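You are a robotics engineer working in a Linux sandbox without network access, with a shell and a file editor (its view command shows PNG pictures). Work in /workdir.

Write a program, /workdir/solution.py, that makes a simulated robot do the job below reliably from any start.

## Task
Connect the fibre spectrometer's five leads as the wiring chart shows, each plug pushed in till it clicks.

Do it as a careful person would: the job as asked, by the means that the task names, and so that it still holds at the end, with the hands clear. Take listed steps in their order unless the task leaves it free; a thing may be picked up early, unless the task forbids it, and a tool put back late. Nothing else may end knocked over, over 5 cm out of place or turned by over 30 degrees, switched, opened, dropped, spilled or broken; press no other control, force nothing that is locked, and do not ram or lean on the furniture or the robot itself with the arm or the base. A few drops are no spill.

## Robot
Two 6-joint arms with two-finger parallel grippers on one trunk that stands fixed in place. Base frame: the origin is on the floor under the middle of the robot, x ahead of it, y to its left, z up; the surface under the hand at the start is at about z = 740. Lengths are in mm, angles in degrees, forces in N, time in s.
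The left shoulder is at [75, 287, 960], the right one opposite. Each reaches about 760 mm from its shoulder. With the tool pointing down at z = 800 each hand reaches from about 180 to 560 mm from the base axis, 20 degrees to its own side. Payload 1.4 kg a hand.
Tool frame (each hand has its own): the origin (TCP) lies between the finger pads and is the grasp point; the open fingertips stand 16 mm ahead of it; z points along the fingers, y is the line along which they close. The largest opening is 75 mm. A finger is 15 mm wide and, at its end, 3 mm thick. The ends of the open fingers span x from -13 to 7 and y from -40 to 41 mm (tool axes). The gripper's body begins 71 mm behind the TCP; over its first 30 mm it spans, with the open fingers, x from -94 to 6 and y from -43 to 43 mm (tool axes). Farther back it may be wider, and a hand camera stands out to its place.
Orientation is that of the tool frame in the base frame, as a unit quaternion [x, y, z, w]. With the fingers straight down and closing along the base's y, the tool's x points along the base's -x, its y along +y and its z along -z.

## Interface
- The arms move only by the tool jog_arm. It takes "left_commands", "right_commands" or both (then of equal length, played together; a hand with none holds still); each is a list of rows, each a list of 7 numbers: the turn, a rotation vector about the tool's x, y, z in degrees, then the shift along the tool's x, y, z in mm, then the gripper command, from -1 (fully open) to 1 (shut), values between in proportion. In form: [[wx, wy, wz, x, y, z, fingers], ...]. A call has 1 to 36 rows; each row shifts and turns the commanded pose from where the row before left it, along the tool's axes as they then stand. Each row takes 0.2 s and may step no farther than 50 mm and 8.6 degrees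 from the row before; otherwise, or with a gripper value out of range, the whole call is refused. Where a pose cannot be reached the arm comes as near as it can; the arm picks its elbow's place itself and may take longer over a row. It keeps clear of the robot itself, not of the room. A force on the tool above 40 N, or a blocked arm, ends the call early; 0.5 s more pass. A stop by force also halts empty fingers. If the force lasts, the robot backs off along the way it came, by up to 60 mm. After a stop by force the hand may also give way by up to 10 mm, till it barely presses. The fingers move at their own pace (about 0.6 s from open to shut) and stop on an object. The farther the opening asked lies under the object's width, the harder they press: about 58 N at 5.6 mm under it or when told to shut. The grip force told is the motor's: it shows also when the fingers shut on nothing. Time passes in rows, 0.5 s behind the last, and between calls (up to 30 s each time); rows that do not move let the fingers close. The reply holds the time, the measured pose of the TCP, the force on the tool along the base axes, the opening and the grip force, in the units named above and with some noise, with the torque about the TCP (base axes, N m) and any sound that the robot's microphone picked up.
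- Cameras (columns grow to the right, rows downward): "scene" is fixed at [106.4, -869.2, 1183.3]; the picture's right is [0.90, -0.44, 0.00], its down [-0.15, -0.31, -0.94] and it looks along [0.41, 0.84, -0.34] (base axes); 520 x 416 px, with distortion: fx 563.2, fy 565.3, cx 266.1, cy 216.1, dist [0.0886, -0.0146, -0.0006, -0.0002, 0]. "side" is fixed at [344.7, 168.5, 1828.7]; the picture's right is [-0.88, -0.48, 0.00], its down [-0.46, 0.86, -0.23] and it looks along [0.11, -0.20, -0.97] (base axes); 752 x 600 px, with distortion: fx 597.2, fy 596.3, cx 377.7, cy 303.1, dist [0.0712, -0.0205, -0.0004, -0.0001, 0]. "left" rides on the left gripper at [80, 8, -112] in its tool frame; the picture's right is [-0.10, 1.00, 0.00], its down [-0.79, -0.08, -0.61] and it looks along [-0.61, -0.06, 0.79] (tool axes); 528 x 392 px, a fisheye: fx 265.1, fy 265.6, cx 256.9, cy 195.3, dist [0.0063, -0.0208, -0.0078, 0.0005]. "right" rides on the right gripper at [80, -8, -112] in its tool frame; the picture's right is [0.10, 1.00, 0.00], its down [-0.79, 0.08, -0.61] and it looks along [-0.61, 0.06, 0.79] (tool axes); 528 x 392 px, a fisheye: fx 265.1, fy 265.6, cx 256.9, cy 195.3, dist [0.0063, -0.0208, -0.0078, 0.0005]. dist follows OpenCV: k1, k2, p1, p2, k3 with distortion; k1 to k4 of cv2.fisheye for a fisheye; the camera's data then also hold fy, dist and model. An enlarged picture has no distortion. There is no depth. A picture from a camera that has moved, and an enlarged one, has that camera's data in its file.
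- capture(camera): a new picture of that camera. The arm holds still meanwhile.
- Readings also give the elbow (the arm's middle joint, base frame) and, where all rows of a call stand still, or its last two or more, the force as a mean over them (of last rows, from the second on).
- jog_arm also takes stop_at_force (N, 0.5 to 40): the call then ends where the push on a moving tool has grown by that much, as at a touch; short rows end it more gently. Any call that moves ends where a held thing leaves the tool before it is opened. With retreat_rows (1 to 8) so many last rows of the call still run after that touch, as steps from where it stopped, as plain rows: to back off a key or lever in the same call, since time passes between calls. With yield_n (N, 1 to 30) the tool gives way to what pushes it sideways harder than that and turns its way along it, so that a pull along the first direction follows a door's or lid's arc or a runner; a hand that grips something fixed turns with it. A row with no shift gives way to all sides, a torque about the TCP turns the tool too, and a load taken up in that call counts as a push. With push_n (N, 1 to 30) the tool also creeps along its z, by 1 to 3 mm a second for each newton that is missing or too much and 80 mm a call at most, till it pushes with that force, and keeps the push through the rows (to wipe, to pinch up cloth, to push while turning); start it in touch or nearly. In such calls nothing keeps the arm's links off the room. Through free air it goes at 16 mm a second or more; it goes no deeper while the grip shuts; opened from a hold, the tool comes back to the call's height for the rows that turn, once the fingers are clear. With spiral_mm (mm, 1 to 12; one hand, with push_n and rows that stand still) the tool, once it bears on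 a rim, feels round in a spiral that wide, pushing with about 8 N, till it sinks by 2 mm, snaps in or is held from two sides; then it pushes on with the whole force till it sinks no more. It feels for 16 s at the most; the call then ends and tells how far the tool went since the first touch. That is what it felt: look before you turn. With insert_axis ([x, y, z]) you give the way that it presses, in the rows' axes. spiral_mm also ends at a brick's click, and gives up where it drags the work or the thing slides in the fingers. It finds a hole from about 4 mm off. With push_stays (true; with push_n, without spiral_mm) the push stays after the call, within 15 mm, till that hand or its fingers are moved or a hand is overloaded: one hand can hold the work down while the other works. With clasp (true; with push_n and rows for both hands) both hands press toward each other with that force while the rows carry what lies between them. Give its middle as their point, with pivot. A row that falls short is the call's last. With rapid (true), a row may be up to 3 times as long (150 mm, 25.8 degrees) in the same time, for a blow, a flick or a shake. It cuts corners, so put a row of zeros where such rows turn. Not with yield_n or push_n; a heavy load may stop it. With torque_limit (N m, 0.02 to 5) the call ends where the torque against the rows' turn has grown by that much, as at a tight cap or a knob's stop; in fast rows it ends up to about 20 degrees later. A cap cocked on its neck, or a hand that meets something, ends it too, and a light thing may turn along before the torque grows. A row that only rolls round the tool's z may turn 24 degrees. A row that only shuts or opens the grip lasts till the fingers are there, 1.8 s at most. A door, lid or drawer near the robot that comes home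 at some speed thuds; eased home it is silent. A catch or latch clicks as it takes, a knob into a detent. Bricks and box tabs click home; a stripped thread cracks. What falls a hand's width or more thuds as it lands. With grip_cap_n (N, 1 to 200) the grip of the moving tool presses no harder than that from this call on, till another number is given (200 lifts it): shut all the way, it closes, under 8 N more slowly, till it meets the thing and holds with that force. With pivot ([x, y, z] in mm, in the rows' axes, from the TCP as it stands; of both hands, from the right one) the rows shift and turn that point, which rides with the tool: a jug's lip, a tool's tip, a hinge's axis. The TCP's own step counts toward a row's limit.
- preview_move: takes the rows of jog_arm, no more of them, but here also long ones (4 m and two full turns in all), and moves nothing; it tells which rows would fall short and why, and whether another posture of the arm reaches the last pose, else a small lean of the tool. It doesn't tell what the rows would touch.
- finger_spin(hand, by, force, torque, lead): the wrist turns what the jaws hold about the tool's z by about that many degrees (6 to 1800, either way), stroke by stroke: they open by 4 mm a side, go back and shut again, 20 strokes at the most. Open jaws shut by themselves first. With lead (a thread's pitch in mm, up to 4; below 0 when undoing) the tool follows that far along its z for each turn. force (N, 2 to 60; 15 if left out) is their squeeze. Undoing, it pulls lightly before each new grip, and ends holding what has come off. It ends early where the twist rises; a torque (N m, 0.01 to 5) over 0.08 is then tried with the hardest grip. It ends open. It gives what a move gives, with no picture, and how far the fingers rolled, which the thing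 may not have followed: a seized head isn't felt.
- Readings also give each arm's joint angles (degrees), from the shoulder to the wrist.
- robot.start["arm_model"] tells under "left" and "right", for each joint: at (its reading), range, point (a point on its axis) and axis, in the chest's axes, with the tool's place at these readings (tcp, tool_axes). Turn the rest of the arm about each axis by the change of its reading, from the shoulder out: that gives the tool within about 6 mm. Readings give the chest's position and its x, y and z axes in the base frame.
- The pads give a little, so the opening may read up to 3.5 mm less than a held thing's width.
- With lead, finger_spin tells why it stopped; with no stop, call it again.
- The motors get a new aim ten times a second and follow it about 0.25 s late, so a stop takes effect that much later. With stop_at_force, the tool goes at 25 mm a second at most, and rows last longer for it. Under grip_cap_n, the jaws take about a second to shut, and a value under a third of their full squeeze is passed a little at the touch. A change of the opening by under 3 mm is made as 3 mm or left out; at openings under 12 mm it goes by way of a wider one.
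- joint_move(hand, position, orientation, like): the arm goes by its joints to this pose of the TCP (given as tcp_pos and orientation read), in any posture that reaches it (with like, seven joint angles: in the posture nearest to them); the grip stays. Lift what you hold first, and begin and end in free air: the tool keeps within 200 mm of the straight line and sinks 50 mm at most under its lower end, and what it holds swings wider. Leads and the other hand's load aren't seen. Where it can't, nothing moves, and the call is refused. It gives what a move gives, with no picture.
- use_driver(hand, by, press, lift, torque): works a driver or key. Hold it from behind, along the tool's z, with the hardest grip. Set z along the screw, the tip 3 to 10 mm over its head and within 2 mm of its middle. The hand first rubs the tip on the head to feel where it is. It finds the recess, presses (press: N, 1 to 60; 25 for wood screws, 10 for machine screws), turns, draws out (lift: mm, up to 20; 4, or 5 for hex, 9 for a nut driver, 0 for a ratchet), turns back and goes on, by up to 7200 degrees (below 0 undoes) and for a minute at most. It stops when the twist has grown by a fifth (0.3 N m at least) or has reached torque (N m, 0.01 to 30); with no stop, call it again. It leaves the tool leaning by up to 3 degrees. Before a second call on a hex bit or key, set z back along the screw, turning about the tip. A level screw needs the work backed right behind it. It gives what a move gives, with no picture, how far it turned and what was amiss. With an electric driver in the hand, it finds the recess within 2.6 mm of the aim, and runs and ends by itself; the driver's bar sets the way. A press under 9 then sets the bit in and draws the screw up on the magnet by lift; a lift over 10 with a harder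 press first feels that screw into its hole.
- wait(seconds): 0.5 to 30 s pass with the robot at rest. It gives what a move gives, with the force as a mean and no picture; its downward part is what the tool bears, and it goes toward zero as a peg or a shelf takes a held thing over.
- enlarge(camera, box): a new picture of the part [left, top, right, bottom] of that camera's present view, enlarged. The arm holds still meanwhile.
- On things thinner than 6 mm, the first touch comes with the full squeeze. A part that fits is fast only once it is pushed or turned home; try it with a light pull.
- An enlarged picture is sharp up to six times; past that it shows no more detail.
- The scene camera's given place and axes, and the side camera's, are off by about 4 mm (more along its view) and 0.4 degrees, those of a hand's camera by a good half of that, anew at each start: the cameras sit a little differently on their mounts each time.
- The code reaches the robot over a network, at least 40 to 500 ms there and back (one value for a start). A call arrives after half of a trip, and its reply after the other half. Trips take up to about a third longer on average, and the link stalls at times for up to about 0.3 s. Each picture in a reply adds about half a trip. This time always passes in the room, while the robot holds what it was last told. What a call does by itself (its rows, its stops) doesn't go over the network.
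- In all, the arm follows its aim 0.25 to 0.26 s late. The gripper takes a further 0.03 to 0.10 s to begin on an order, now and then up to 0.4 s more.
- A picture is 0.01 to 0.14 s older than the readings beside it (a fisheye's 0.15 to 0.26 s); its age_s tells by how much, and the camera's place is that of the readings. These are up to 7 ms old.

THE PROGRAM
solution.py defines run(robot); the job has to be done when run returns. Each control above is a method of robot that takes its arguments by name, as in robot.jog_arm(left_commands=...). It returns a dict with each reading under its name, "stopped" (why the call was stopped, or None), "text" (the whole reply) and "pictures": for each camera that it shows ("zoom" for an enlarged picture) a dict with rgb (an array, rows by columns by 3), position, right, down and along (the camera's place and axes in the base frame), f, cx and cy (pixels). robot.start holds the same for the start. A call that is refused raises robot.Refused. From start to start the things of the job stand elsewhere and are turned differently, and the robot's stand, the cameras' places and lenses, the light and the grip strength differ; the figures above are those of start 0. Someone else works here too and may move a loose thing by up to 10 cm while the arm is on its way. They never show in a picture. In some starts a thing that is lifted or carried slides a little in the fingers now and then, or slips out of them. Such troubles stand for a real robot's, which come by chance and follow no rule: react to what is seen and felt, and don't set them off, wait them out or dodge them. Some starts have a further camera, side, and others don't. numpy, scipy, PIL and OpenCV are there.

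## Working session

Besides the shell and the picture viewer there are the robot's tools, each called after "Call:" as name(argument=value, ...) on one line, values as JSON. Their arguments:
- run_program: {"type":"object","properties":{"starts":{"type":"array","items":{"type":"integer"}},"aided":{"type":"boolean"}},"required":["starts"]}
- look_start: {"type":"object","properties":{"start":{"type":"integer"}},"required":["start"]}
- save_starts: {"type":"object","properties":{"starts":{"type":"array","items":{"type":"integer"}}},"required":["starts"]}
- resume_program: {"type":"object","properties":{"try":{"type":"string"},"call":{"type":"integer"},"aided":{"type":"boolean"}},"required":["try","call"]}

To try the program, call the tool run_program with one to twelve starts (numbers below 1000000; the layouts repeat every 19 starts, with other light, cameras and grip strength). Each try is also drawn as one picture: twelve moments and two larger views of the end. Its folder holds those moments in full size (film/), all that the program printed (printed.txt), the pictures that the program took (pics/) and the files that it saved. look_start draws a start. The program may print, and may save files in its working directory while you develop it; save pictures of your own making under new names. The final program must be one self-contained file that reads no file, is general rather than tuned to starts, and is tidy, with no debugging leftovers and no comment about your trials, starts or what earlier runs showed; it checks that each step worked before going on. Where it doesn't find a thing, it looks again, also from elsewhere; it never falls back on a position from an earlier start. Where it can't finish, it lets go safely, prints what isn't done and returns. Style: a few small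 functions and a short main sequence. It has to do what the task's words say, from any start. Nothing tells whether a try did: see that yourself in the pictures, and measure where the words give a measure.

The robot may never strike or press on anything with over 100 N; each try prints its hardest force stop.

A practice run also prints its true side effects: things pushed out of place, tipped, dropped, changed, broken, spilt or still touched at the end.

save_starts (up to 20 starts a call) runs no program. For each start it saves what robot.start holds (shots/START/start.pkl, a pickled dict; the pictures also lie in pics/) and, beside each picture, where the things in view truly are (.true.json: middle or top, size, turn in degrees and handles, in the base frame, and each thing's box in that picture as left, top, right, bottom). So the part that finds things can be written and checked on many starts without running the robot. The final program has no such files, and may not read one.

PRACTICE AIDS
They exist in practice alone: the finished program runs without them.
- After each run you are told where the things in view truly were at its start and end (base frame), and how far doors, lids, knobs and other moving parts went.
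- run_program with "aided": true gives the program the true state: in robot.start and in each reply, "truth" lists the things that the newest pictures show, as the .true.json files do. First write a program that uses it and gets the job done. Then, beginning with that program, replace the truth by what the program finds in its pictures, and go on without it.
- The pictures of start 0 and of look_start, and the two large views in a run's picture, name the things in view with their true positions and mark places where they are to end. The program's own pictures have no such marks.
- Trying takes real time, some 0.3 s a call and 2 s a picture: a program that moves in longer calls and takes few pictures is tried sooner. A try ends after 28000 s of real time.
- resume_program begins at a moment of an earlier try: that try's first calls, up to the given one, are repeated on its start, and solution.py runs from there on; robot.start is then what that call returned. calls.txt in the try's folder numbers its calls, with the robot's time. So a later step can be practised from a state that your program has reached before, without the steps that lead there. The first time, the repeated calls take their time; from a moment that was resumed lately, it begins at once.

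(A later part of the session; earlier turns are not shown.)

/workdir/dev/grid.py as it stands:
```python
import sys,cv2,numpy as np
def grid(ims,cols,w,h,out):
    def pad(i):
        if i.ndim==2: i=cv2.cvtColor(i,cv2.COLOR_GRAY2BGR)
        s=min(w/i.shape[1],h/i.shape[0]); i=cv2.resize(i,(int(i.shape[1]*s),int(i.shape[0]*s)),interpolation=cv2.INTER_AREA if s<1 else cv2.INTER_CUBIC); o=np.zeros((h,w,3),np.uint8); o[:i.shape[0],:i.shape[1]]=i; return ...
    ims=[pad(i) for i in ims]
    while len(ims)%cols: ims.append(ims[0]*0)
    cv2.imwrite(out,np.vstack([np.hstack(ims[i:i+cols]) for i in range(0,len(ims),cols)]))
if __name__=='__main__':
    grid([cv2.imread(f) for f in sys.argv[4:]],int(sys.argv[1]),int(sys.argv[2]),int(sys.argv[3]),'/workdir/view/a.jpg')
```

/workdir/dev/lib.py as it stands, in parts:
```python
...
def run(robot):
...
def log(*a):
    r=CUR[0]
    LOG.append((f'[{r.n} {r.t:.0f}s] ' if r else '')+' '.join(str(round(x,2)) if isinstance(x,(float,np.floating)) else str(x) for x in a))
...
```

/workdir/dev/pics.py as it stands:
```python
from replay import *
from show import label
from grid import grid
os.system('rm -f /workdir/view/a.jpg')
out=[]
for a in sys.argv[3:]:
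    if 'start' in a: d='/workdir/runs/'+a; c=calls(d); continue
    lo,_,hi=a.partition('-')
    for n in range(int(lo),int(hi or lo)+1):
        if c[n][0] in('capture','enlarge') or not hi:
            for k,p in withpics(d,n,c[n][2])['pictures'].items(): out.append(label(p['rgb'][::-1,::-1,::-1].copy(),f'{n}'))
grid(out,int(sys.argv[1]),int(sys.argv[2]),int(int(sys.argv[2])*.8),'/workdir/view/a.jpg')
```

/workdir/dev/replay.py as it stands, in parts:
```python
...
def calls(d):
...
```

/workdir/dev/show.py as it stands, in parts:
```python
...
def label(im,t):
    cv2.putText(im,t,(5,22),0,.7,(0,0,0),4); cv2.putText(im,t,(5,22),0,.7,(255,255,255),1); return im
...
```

```bash
cd /workdir; cat > dev/odd.py <<'E'
import sys,subprocess,re
for l in subprocess.run(['python3','/workdir/dev/brief.py',*sys.argv[1:]],capture_output=True,text=True).stdout.splitlines():
    l=re.sub(r'( k-?\d\.\d/\d\.\d){10} \[\d+ real.*','',l)
    if not re.fullmatch(r'\d+ \w \w+ \S+ \S+ \w+ c\([^)]*\) h\([^)]*\) !snap F\S+ k\S+',l): print(l[:330])
E
python3 dev/odd.py $(ls runs | grep ^018)
```

```text
018_start19
436 l orange (-156,-62,1) G46,0,0 IN c(2,-0,0 0.9) h(0,-0.5,-2 0.4) !None stopped in row 3 (left hand): the force on the tool pas h(-2,0.5,-1 0.6) [480 resync [ 6.08 -3.26 -3.82 0.77 1.78 1.03]] F27@1.7(-32,4) k-1.1/0.9
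514 l orange (-15,-150,0) G60,-3,0 IN !snap F9@-1.2(-13,3) k-1.1/1.0
541 r blue (-103,-283,19) G46,0,0 OUT c(2,1,0 0.9) h(1,-0.3,-1 0.5) !snap F12@3.2(-13,-0) k0.1/0.9 k-
018_start20
509 l green (-145,-213,-13) G46,0,0 SHUTTER c(1,-1,0 0.8) h(0,-0.9,2 0.4) [522 resync [ 7.38 44.96 -3.49 -11.54 1.32 4.71]] !None stopped in row 4 (left hand): the arm was blocked; the  [535 resync [ 0.3 -2.7 -7.01 7.1 -0.15 2.1 ]] [537 FAILED the left arm could not finish a move]
541 l green (-77,-125,21) G46,4,0 SHUTTER c(9,4,11 0.4) [550 FAILED the green plug is not where it was seen] k-
568 l green (-77,-125,21) G40,0,0 SHUTTER c(-2,2,1 0.4) [577 FAILED the green plug is not where it was seen] k-
596 l green (-77,-124,21) G46,0,-10 SHUTTER c(4,-1,2 0.4) [605 FAILED the green plug is not where it was seen]
609 l green (-77,-124,21) G46,0,0 SHUTTER c(6,4,10 0.4) [618 FAILED the green plug is not where it was seen] k- [669 wider 0 [0. 0. 0. 0. 0. 0.]] k-
688 l green (-77,-124,21) G46,4,0 SHUTTER c(8,4,11 0.4) [698 FAILED the green plug is not where it was seen] k-
716 l green (-77,-124,21) G40,0,0 SHUTTER c(-2,2,1 0.4) [725 FAILED the green plug is not where it was seen] [726 real 808.56 cpu 67.37]
018_start21
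371 l orange (-34,88,25) G46,0,0 LIGHT c(2,-0,0 0.9) !None stopped in row 1 (left hand): the force on the tool pas [386 FAILED the left arm could not finish a move]
391 l orange (-32,87,28) G46,4,0 LIGHT c(2,-0,0 0.9) h(-1,0.3,0 0.7) F15@-12.4(-21,8) h(0,0.0,-0 0.7) !snap F21@-0.4(-19,0) k-1.0/1.0
512 l black (-132,205,24) G46,0,0 OUT c(1,-1,-2 0.9) h(1,-0.2,-1 0.7) !snap F9@1.5(-9,0) k1.3/0.7 k-
018_start22
471 r green (-67,-254,-32) G46,0,0 SYNC c(2,-0,-0 1.0) h(1,0.3,-0 0.7) !snap F12@0.6(-10,0) k-0.8/1.0 k-
018_start28
381 r green (-75,-237,-9) G30,0,0 SHIFT c(2,0,0 1.0)
500 l orange (-71,-53,15) G30,0,0 SHIFT c(0,0,-0 0.9)
018_start29
249 l green (-7,-100,-20) G46,8,20 SHUTTER c(-0,-1,-0 0.9) h(3,0.9,-0 0.6) F24@-2.2(-32,9) !snap k-1.9/1.0
390 r blue (-37,-268,-26) G30,0,0 SHIFT c(2,-1,-0 1.0)
018_start31
456 l orange (-96,-79,-21) G30,0,0 SHIFT c(2,-0,-0 0.9)
519 l orange (-119,-115,-23) G46,0,0 IN c(1,-0,-0 0.8) h(0,3.9,3 0.3) h(0,3.9,3 0.3) h(0,3.9,3 0.3) [542 FAILED the orange plug has slipped]
546 l orange (-96,-111,-4) G46,4,0 IN c(3,-1,-0 0.7) h(1,0.9,-0 0.6) [563 resync [ -3.76 -15.76 1. 3.4 -1.07 -2.24]] F0@-13.7(-4,1) h(1,-0.1,-1 0.6) [578 resync [ -2.13 -10.21 -1.07 2.47 0.21 0.12]] F0@-12.9(-2,-0) h(0,-0.1,-0 0.5) [593 resync [ 0.91 -7.09 -0.98 2.22 0.04 -0.28]] F0@-13.4(-4,0) h(0,-0.1,0 0.6) F0@-13.0(-4,1) h(-
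018_start32
347 l orange (-48,89,-12) G30,0,0 SHIFT c(1,-0,0 1.0)
423 r green (-69,-177,12) G30,0,0 SHIFT c(2,1,0 1.0)
587 l orange (-98,102,46) G46,0,0 LIGHT c(2,-0,0 0.9) h(1,0.5,3 0.3) h(1,0.1,-1 0.5) F24@0.3(-25,4) k-2.3/1.0
635 l orange (-16,0,-0) G60,-3,0 LIGHT F33@-2.0(-32,6) k-2.4/1.0 k-2.4/1.0 k-2.4/0.9 [685 FAILED the orange plug did not click into light source LI]
685 l orange (-16,0,-0) G60,-3,0 LIGHT F24@-2.3(-33,9) k-2.4/1.0 k-2.4/1.0 k-2.5/0.9 [729 FAILED the orange plug did not click into light source LI]
729 l orange (-16,0,-0) G60,-3,0 LIGHT F33@-2.0(-27,0) k-2.5/1.0 k-2.5/1.0 k-2.4/0.8 [780 FAILED the orange plug did not click into light source LI]
780 l orange (-16,0,-0) G60,-3,0 LIGHT F21@-2.0(-32,11) k-2.6/1.0 k-2.6/1.0 k-2.6/0.9 [822 FAILED the orange plug did not click into light source LI]
822 l orange (-17,0,-0) G60,-3,0 LIGHT F33@-2.4(-29,2) k-2.5/1.0 k-2.4/1.0 k-2.5/0.9 [873 FAILED the orange plug did not click into light source LI]
873 l orange (-16,0,-0) G60,-3,0 LIGHT F27@-1.9(-37,11) k-2.7/1.0 k-2.7/1.0 k-2.7/0.9 [919 FAILED the orange plug did not click into light source LI]
919 l orange (-17,0,-0) G60,-3,0 LIGHT F33@-2.3(-34,7) k-2.4/1.0 k-2.5/1.0 k-2.5/0.9 [969 FAILED the orange plug did not click into light source LI] [970 real 1144.29 cpu 81.15]
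018_start33
200 l black (-34,173,-23) G46,0,0 POWER c(2,-0,0 0.5) [211 FAILED the black plug is not where it was seen]
312 r red (-49,-523,-1) G46,0,0 DATA c(1,0,-0 1.0) h(-0,-0.1,-0 0.7) F9@-7.2(-11,4) h(0,-0.0,0 0.8) !snap F21@1.8(-24,4) k0.4/0.9
382 l black (-34,173,-23) G46,4,0 POWER c(3,-2,-4 0.6) [393 FAILED the black plug is not where it was seen]
546 l black (4,257,12) G46,0,-10 OUT c(-5,-0,-3 0.9) h(1,-0.0,1 0.4) !snap F9@-5.0(-13,4) k1.2/0.7 k- k- [669 wider 1 [ 2.88 0.24 0.05 -0.1 0.32 -0.31]] k- [746 wider 0 [0. 0. 0. 0. 0. 0.]] k- k- [836 wider 2 [ 3.82 -0.07 -0.2 -0.07 0.15 -0.28]] k- [915 wider 0 [0. 0. 0. 0. 0. 0.]] k- [972 real 1036.76 cpu 74.1]
018_start36
478 r blue (-95,-309,-14) G30,0,0 SHIFT c(2,-0,-0 1.0)
018_start37
480 r orange (-157,-136,-14) G46,0,0 IN c(2,0,-0 0.9) h(-0,-8.6,-1 0.0) h(-0,0.5,-6 0.1) h(-0,-8.4,-3 0.0) [507 FAILED the orange plug has slipped]
519 r orange (-134,-141,4) G46,4,0 IN c(2,-0,-1 0.8) h(1,2.2,9 0.1) h(0,2.4,6 0.3) h(2,3.9,5 0.3) [546 FAILED the orange plug has slipped]
554 r orange (-128,-145,1) G40,0,0 IN c(1,-0,-0 0.9) h(1,-0.5,-1 0.7) !snap F15@1.9(-17,2) k-0.1/1.0 k-
018_start46
363 l orange (-135,60,13) G40,0,0 LIGHT c(3,0,-0 0.7) h(-1,0.6,-2 0.4) h(-1,0.5,-2 0.5) F21@1.0(-20,-1) k-2.7/0.9
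409 l orange (-17,0,0) G60,-3,0 LIGHT !snap F9@-1.6(-13,4) k-1.5/0.8
440 l orange (-112,-34,18) G30,0,0 SHIFT c(-0,0,-0 1.0)
571 l blue (-71,-288,1) G30,0,0 SHIFT c(1,-0,0 1.0)
```

```bash
cd /workdir; python3 - <<'E'
import sys,glob,cv2; sys.path.insert(0,'dev')
from grid import grid
from show import label
ims=[label(cv2.imread(sorted(glob.glob(f'runs/018_start{s}/film/*'))[-1]),str(s)) for s in (28,31,32,33,37,20,46,19)]
print(ims[0].shape); h,w=ims[0].shape[:2]
grid([label(i[int(h*.15):int(h*.95),int(w*.25):int(w*.85)].copy(),str(s)) for i,s in zip(ims,(28,31,32,33,37,20,46,19))],4,380,400,'view/a.jpg')
E
```

```text
(400, 640, 3)
```

View /workdir/view/a.jpg

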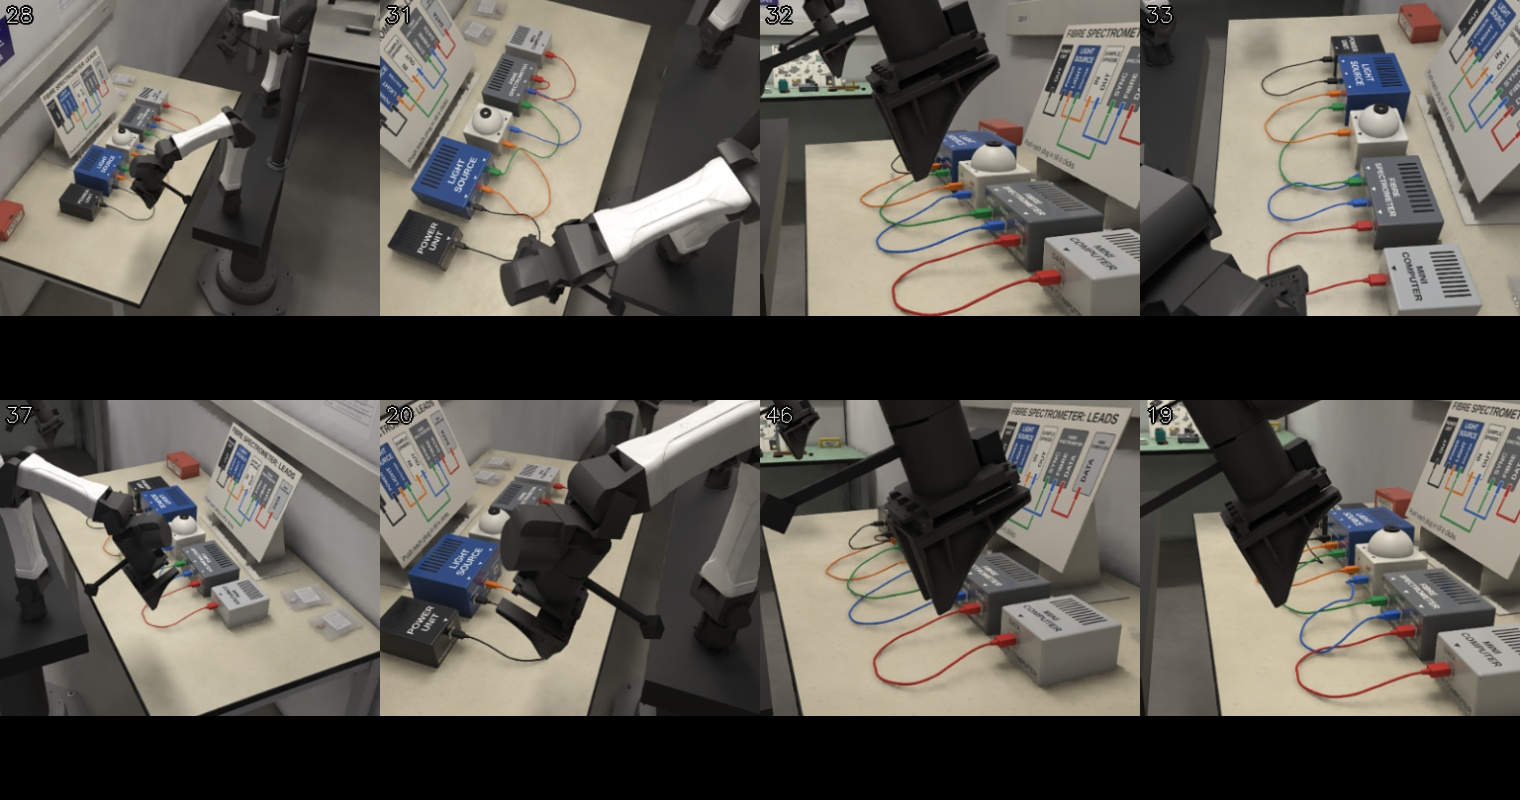

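```bash
cd /workdir/dev; cat > hook.py <<'E'
from replay import *
import re
for d in sys.argv[1:]:
    c=calls('/workdir/runs/'+d); steps=[(int(m[1]),m[2]) for l in open(f'/workdir/runs/{d}/log.txt') if (m:=re.match(r'\[(\d+) .*STEP (\w+ \w+)',l))]
    out={}
    for n,(name,k,r) in enumerate(c):
        if not isinstance(r,dict) or not r['pictures']: continue
        T=r.get('truth') or []; st=([(0,'')]+[s for s in steps if s[0]<n])[-1]
        for i,t in enumerate(T):
            if 'lead' in t['name']:
                col={'power':'black','shutter':'green','data':'red'}.get(t['name'].split()[0]) or (T[i+1]['name'].split()[0] if i+1<len(T) else '?')
                if t['top_z']>795 and col not in st[1] and col in 'black green red blue orange': out.setdefault((st,col),[]).append((n,int(t['top_z']-740)))
    for k,v in out.items(): print(d,k,v[0][0],v[-1][0],max(x[1] for x in v))
E
python3 hook.py $(ls ../runs | grep -E '^01[78]'); python3 pics.py 4 380 018_start20 510-545 018_start19 440-482
```

```text
017_start2 ((234, 'left green'), 'orange') 245 245 66
017_start2 ((336, 'right blue'), 'red') 347 347 93
017_start2 ((425, 'right blue'), 'green') 436 436 76
017_start5 ((326, 'left green'), 'orange') 337 337 74
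017_start6 ((453, 'left green'), 'orange') 464 464 82
018_start19 ((152, 'right red'), 'blue') 163 163 56
018_start19 ((387, 'left orange'), 'black') 398 398 68
018_start19 ((598, 'right green'), 'blue') 609 609 76
018_start20 ((509, 'left green'), 'blue') 520 523 79
018_start21 ((149, 'right blue'), 'red') 160 160 96
018_start21 ((244, 'right blue'), 'green') 255 255 58
018_start28 ((456, 'right green'), 'blue') 467 467 58
018_start29 ((447, 'right blue'), 'green') 458 458 82
018_start31 ((370, 'right blue'), 'red') 381 381 82
018_start31 ((412, 'left green'), 'blue') 423 423 68
018_start31 ((519, 'left orange'), 'green') 530 534 71
018_start31 ((546, 'left orange'), 'green') 557 617 87
018_start31 ((643, 'left orange'), 'green') 654 654 74
018_start32 ((587, 'left orange'), 'black') 598 601 87
018_start33 ((401, 'right green'), 'blue') 412 412 61
018_start36 ((539, 'right blue'), 'green') 550 550 76
018_start37 ((428, 'right green'), 'blue') 439 446 58
018_start37 ((480, 'right orange'), 'green') 491 495 66
018_start37 ((519, 'right orange'), 'green') 530 534 79
018_start37 ((554, 'right orange'), 'green') 565 565 83
018_start46 ((363, 'left orange'), 'black') 374 380 79
018_start46 ((642, 'left blue'), 'green') 653 653 80
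```

View /workdir/view/a.jpg

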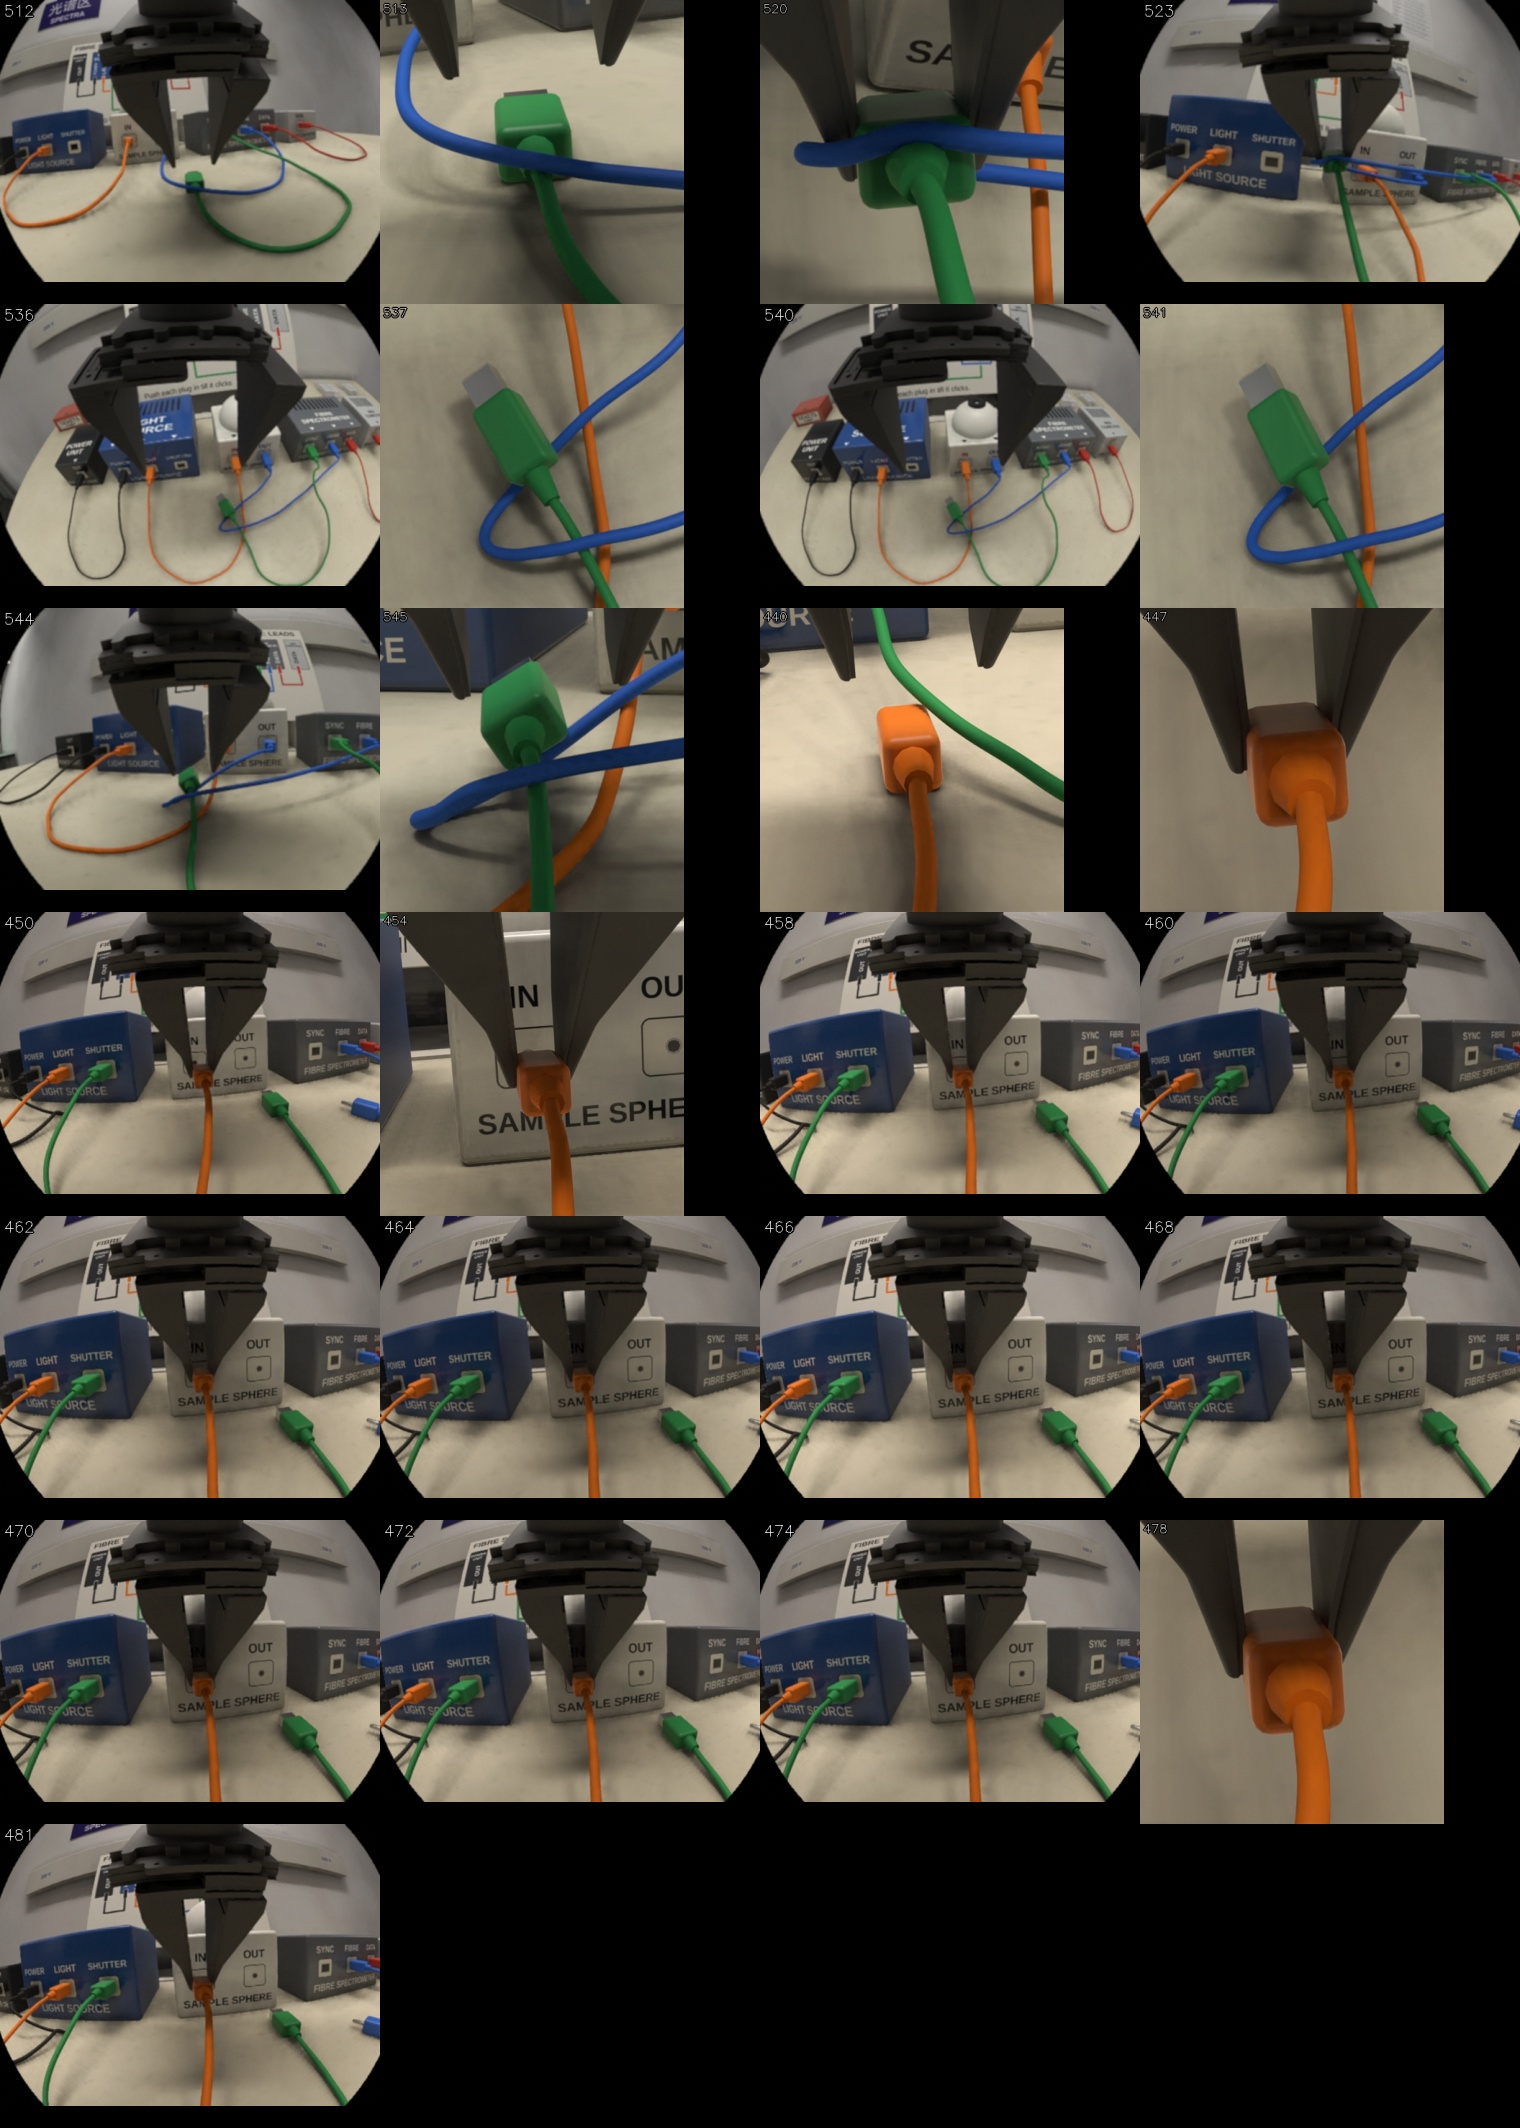

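```bash
cd /workdir; f(){ sed -n "/^\[$2 /,/^\[$3 /p" runs/$1/log.txt | grep -E ' F |!!|hand|check|eased' | sed 's/  */ /g' | cut -c1-175; echo; }; f 018_start19 436 541; f 018_start46 363 440; f 018_start32 587 650; cd dev; python3 - <<'E'
from replay import *
import glob,collections
C=collections.Counter()
for d in glob.glob('/workdir/runs/01[578]_*'):
    for name,k,r in calls(d):
        if isinstance(r,dict) and ('heard' in r or 'heard' in r['text']): C[name,str(r.get('heard'))]+=1
print(C)
E
```

```text
[447 596s] hand [ 0.43 -0.45 -0.52 -0.03 -2.19 0.05] 0.42 12.0 T[([550.3, 134.8, 743.4], 0, -2.2)]
[458 610s] F 0 [-10.79 0.17 0.69 0.1 0.11 0.46] [-2.08 1.28 0.54] 1 T[([565.8, 284.9, 739.3], 0, 0.1), ([549.8, 135.9, 741.3], 0, -1.9)]
[460 613s] F 3 [-7.28 -0.3 0.45 -0.06 0.25 0.27] [-4.24 1.25 -0.83] 10 T[([562.3, 285.4, 739.5], 0, 0.2), ([549.3, 135.4, 741.5], 0, -1.8)]
[462 615s] F 6 [-2.34 -0.65 -0.47 -0.23 0.17 0.33] [-7.26 1.51 -1.49] 19 T[([557.3, 285.7, 740.4], 0, 0.2), ([549.3, 135.7, 741.4], 0, -1.8)]
[464 618s] F 9 [ 0.29 -0.67 -0.6 0.11 0.43 0.2 ] [-12.43 1.46 1.14] 30 T[([554.7, 285.7, 740.5], 0, 0.4), ([549.7, 135.7, 741.5], 0, -2.6)]
[466 620s] F 12 [ 1.52 -0.65 -0.65 0.29 0.53 0.15] [-14.87 -0.94 4.39] 41 T[([553.5, 285.7, 740.5], 0, 0.5), ([549.5, 135.7, 741.5], 0, -2.5)]
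[468 622s] F 15 [ 2.34 -0.69 -0.7 0.13 0.69 0.08] [-18.14 -1.71 5.16] 51 T[([552.7, 285.7, 740.6], 0, 0.7), ([549.7, 135.7, 741.6], 0, -2.3)]
[470 625s] F 18 [ 2.63 -0.7 -0.75 -0. 0.82 0.04] [-21.91 -2.66 6.36] 61 T[([552.4, 285.7, 740.6], 0, 0.8), ([549.4, 135.7, 741.6], 0, -2.2)]
[472 627s] F 21 [ 2.67 -0.7 -0.81 0.16 1.05 -0.03] [-28.78 1.23 3.77] 71 T[([552.3, 285.7, 740.6], 0, 1.1), ([549.3, 135.7, 741.6], 0, -1.9)]
[474 629s] F 24 [ 3.72 -0.7 -0.86 -0.19 0.69 0.05] [-25.52 -4.02 6.51] 80 T[([551.3, 285.7, 740.7], 0, 0.7), ([549.3, 135.7, 741.7], 0, -1.3)]
[475 632s] !! None stopped in row 3 (left hand): the force on the tool passed its limit at 40 N (the readings are from after the stop); the commanded pose is now the measured 
[478 636s] hand [-2.01 -0.07 0.49 0.01 -0.65 0.01] 0.56 12.0 T[([552.5, 135.1, 741.6], 0, -1.6)]
[489 651s] F 0 [-10.73 -1.26 1.54 0.14 0.02 0.22] [-1.94 1.64 0.28] 1 T[([565.7, 286.3, 738.5], 0, 0.0), ([551.7, 136.3, 741.5], 0, -2.0)]
[491 653s] F 3 [-7.51 -0.8 -0.19 0.19 0.35 0.4 ] [-4.01 1.35 -1.72] 10 T[([562.5, 285.9, 740.1], 0, 0.3), ([551.5, 135.9, 741.1], 0, -1.7)]
[493 655s] F 6 [-2.83 -0.81 -0.36 0.14 -0. 0.65] [-7.01 1.23 -0.15] 18 T[([557.8, 285.9, 740.4], -1, -0.0), ([551.8, 135.9, 741.4], -1, -1.0)]
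[495 658s] F 9 [-0.87 -0.8 -0.39 0.55 0.13 0.58] [-13.47 1.51 2.95] 30 T[([555.9, 285.9, 740.4], -1, 0.1), ([551.9, 135.9, 741.4], -1, -0.9)]
[497 660s] F 12 [ 1.62 -0.87 -0.45 0.26 0.5 0.55] [-14.07 -0.28 3.59] 40 T[([553.4, 286.0, 740.3], -1, 0.5), ([551.4, 136.0, 741.3], -1, -1.5)]
[499 662s] F 15 [ 1.64 -0.8 -0.45 0.57 0.62 0.27] [-18.65 -0.65 5.98] 51 T[([553.4, 285.9, 740.3], 0, 0.6), ([551.4, 135.9, 741.3], 0, -1.4)]
[501 664s] F 18 [ 1.66 -0.81 -0.45 0.5 0.41 0.23] [-20.99 -1.92 7.65] 61 T[([553.3, 285.9, 740.4], 0, 0.4), ([551.3, 135.9, 741.4], 0, -1.6)]
[503 667s] F 21 [ 1.66 -0.81 -0.45 0.47 0.57 0.19] [-27.86 -0.11 5.14] 71 T[([553.3, 285.9, 740.3], 0, 0.6), ([551.3, 135.9, 741.3], 0, -1.4)]
[505 669s] F 24 [ 1.65 -0.82 -0.46 0.43 0.71 0.21] [-29.8 -0.45 4.72] 80 T[([553.4, 285.9, 740.3], 0, 0.7), ([551.4, 135.9, 741.3], 0, -1.3)]
[507 671s] F 27 [ 1.66 -0.81 -0.47 0.31 0.65 0.29] [-31.79 -0.41 4.44] 90 T[([553.3, 285.9, 740.3], 0, 0.7), ([551.3, 135.9, 741.3], 0, -1.3)]
[508 675s] eased [-3.99 2.47 0.58]
[514 682s] check sample sphere IN [-1.1 -0.36 -0.03 -0.1 0.3 0.19] 0.94
[523 696s] F 0 [-1.75 -0.36 -1.25 0.87 -0.04 0.33] [-7.56 1.64 4.51] 3 T[([556.7, 285.4, 741.3], 0, -0.0), ([554.7, 135.4, 741.3], 0, -0.0)]
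[525 698s] F 3 [-1.75 -0.29 -1.23 0.99 0.15 0.11] [-9.24 1.2 4.57] 7 T[([556.8, 285.3, 741.2], 0, 0.2), ([554.8, 135.3, 741.2], 0, -0.8)]
[527 700s] F 6 [-1.72 -0.27 -1.21 1.07 0.29 0.09] [-11.49 1.78 3.86] 14 T[([556.7, 285.3, 741.2], 0, 0.3), ([554.7, 135.3, 741.2], 0, -0.7)]
[528 702s] !! snap None
[529 702s] F 9 [-1.18 -0.26 -1.27 0.66 0. 0.04] [-13.41 1.17 3.24] 21 T[([556.2, 285.3, 741.3], 0, 0.0), ([555.2, 135.3, 741.3], 0, 0.0)]
[530 704s] eased [ 1.42 -0.74 0.26]
[536 712s] check sample sphere IN [-1.06 -0.33 -0.02 -0.76 0.05 -0.11] 0.98

[374 432s] hand [-1.32 -0.35 0.59 -0.04 -1.75 -0.05] 0.39 12.0 T[([504.5, 235.6, 740.8], 0, -1.1)]
[377 434s] hand [-0.89 -0.35 0.46 0.02 -1.69 -0.1 ] 0.54 12.0 T[([505.3, 236.5, 740.2], 0, -1.0)]
[388 447s] F 0 [-12.19 -0.54 -0.03 0.11 0.49 -0.06] [-1.58 0.36 0.29] 2 T[([502.2, 235.5, 740.9], 0, -1.5)]
[390 449s] F 3 [-9.46 -0.58 0.26 -0. 0.1 0.08] [-3.09 0.8 -0.5 ] 12 T[([501.5, 234.6, 740.7], 0, -0.9)]
[392 452s] F 6 [-9.39 -0.54 0.29 0.01 0.51 0.25] [-3.75 1.1 -2.08] 27 T[([501.4, 234.6, 741.6], 1, -1.5)]
[394 454s] F 9 [-6.45 -0.28 -0.34 -0.01 0.26 0.31] [-6.2 1.13 -4.65] 37 T[([501.4, 235.3, 741.3], 1, -1.7)]
[396 456s] F 12 [-3.1 -0.26 -0.5 -0.17 -0.19 0.29] [-7.53 1.62 -5.7 ] 50 T[([502.1, 235.3, 741.5], 1, -1.2)]
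[398 458s] F 15 [ 0.31 -0.26 -0.56 -0.24 -0.07 0.31] [-16.38 1.52 -0.35] 62 T[([501.7, 235.3, 741.6], 1, -1.1)]
[400 460s] F 18 [ 0.93 -0.27 -0.58 -0.26 0.41 0.31] [-23.94 1.77 5.16] 77 T[([502.1, 235.3, 741.5], 1, -1.6)]
[402 462s] F 21 [ 0.98 -0.25 -0.56 -0.57 0.63 0.2 ] [-20.25 0.51 -0.88] 89 T[([502.0, 235.3, 741.4], 1, -1.4)]
[403 465s] eased [-3.5 0.21 4.53]
[409 471s] check light source LIGHT [-2.69 0.14 0.01 -1.13 -0.05 0.27] 0.88
[418 484s] F 0 [-2.31 0.07 0.38 0.36 0.42 0.29] [-11.44 1.57 6.93] 3 T[([505.3, 235.0, 739.5], 1, 1.4)]
[420 486s] F 3 [-2.17 0.08 0.44 0.63 0.65 0.29] [-11.28 1.92 5.8 ] 10 T[([505.2, 235.0, 739.4], 1, 0.7)]
[422 487s] F 6 [-1.94 0.1 0.47 0.7 0.71 0.27] [-11.07 1.44 3.34] 18 T[([504.9, 235.0, 739.4], 1, 0.7)]
[423 489s] !! snap None
[424 489s] F 9 [-1.57 0.13 0.48 0.59 0.67 0.2 ] [-13.49 1.68 4.36] 27 T[([505.6, 234.9, 739.4], 0, 0.7)]
[425 491s] eased [-0.07 0.14 -1.46]
[431 499s] check light source LIGHT [-1.47 0.12 0.04 2.85 -0.04 0.21] 0.85

[598 774s] hand [ 0.77 -0.41 0.49 0. 3.36 -0.11] 0.27 12.0 T[([502.6, 134.7, 739.8], 0, 4.1)]
[601 776s] hand [ 1.42 -0.42 0.06 0.04 -1.39 -0.14] 0.48 12.0 T[([504.8, 136.9, 740.0], -1, -0.6)]
[612 790s] F 0 [-12.26 1.01 0.09 0.21 0.23 0.18] [-2.12 0.73 0.54] 1 T[([502.3, 135.0, 740.9], 0, -0.8), ([517.3, -16.0, 739.9], 0, 0.2)]
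[614 792s] F 3 [-10.4 0.39 1.04 0.01 0.18 -0.18] [-3.6 -0.12 -0.77] 10 T[([502.4, 135.6, 740.9], 0, -0.8), ([515.4, -15.4, 738.9], 0, 0.2)]
[616 795s] F 6 [-9.24 -0.09 0.35 -0.09 0.65 -0.29] [-2.97 -0.43 -3.23] 21 T[([502.2, 135.0, 740.5], 0, -1.4), ([514.2, -15.0, 739.5], 0, 0.6)]
[618 797s] F 9 [-6.85 -0.14 0.1 -0.17 0.05 -0.28] [-6.36 0.41 -3.13] 31 T[([501.8, 135.1, 740.9], 0, -0.9), ([511.8, -14.9, 739.9], 0, 0.1)]
[620 800s] F 12 [-2.97 -0.19 -0.03 -0.24 -0.13 -0.11] [-10.03 0.4 -1.67] 40 T[([502.0, 135.2, 740.1], 0, -1.1), ([508.0, -14.8, 740.1], 0, -0.1)]
[622 802s] F 15 [-0.77 -0.16 -0.05 0.35 0.26 -0.31] [-19.33 2.02 4.92] 52 T[([502.8, 135.1, 741.0], 0, -0.7), ([505.8, -14.9, 740.0], 0, 0.3)]
[624 804s] F 18 [-0.24 -0.16 -0.06 0.37 0.38 -0.36] [-22.03 0.57 7.2 ] 63 T[([502.2, 135.1, 741.0], 0, -1.6), ([505.2, -14.9, 740.0], 0, 0.4)]
[626 806s] F 21 [-0.08 -0.15 -0.07 0.37 0.4 -0.44] [-21.6 -0.05 5.84] 74 T[([502.1, 135.1, 741.0], 0, -1.6), ([505.1, -14.9, 740.0], 0, 0.4)]
[628 809s] F 24 [ 0.35 -0.13 -0.07 0.12 0.6 -0.5 ] [-25.47 0.36 4.39] 84 T[([502.7, 135.0, 740.9], 1, -1.4), ([504.7, -15.0, 739.9], 1, 0.6)]
[629 812s] eased [-0.93 0. -1. ]
[635 819s] check light source LIGHT [-2.31 0.11 0.01 -0.14 -0.04 -0.28] 1.0
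[644 833s] F 0 [-2.61 0.25 -0.67 0.29 0.36 -0.37] [-6.36 1.34 3.04] 3 T[([505.6, 134.7, 740.6], 0, 0.4), ([507.6, -15.3, 740.6], 0, 0.4)]
[646 835s] F 3 [-2.6 0.21 -0.68 0.67 0.44 -0.04] [-10.58 0.9 6.79] 9 T[([505.6, 134.8, 740.6], 0, 0.4), ([507.6, -15.2, 740.6], 0, 0.4)]
[648 837s] F 6 [-2.6 0.22 -0.72 0.64 0.3 -0.03] [-12.17 1.16 6.1 ] 16 T[([505.6, 134.8, 740.7], 0, 0.3), ([507.6, -15.2, 740.7], 0, 0.3)]
[650 839s] F 9 [-2.58 0.21 -0.72 0.51 0.31 0.06] [-16.5 1.61 5.84] 23 T[([505.6, 134.8, 740.7], 0, 0.3), ([507.6, -15.2, 740.7], 0, 0.3)]

Counter({('jog_arm', 'snap'): 222})
```

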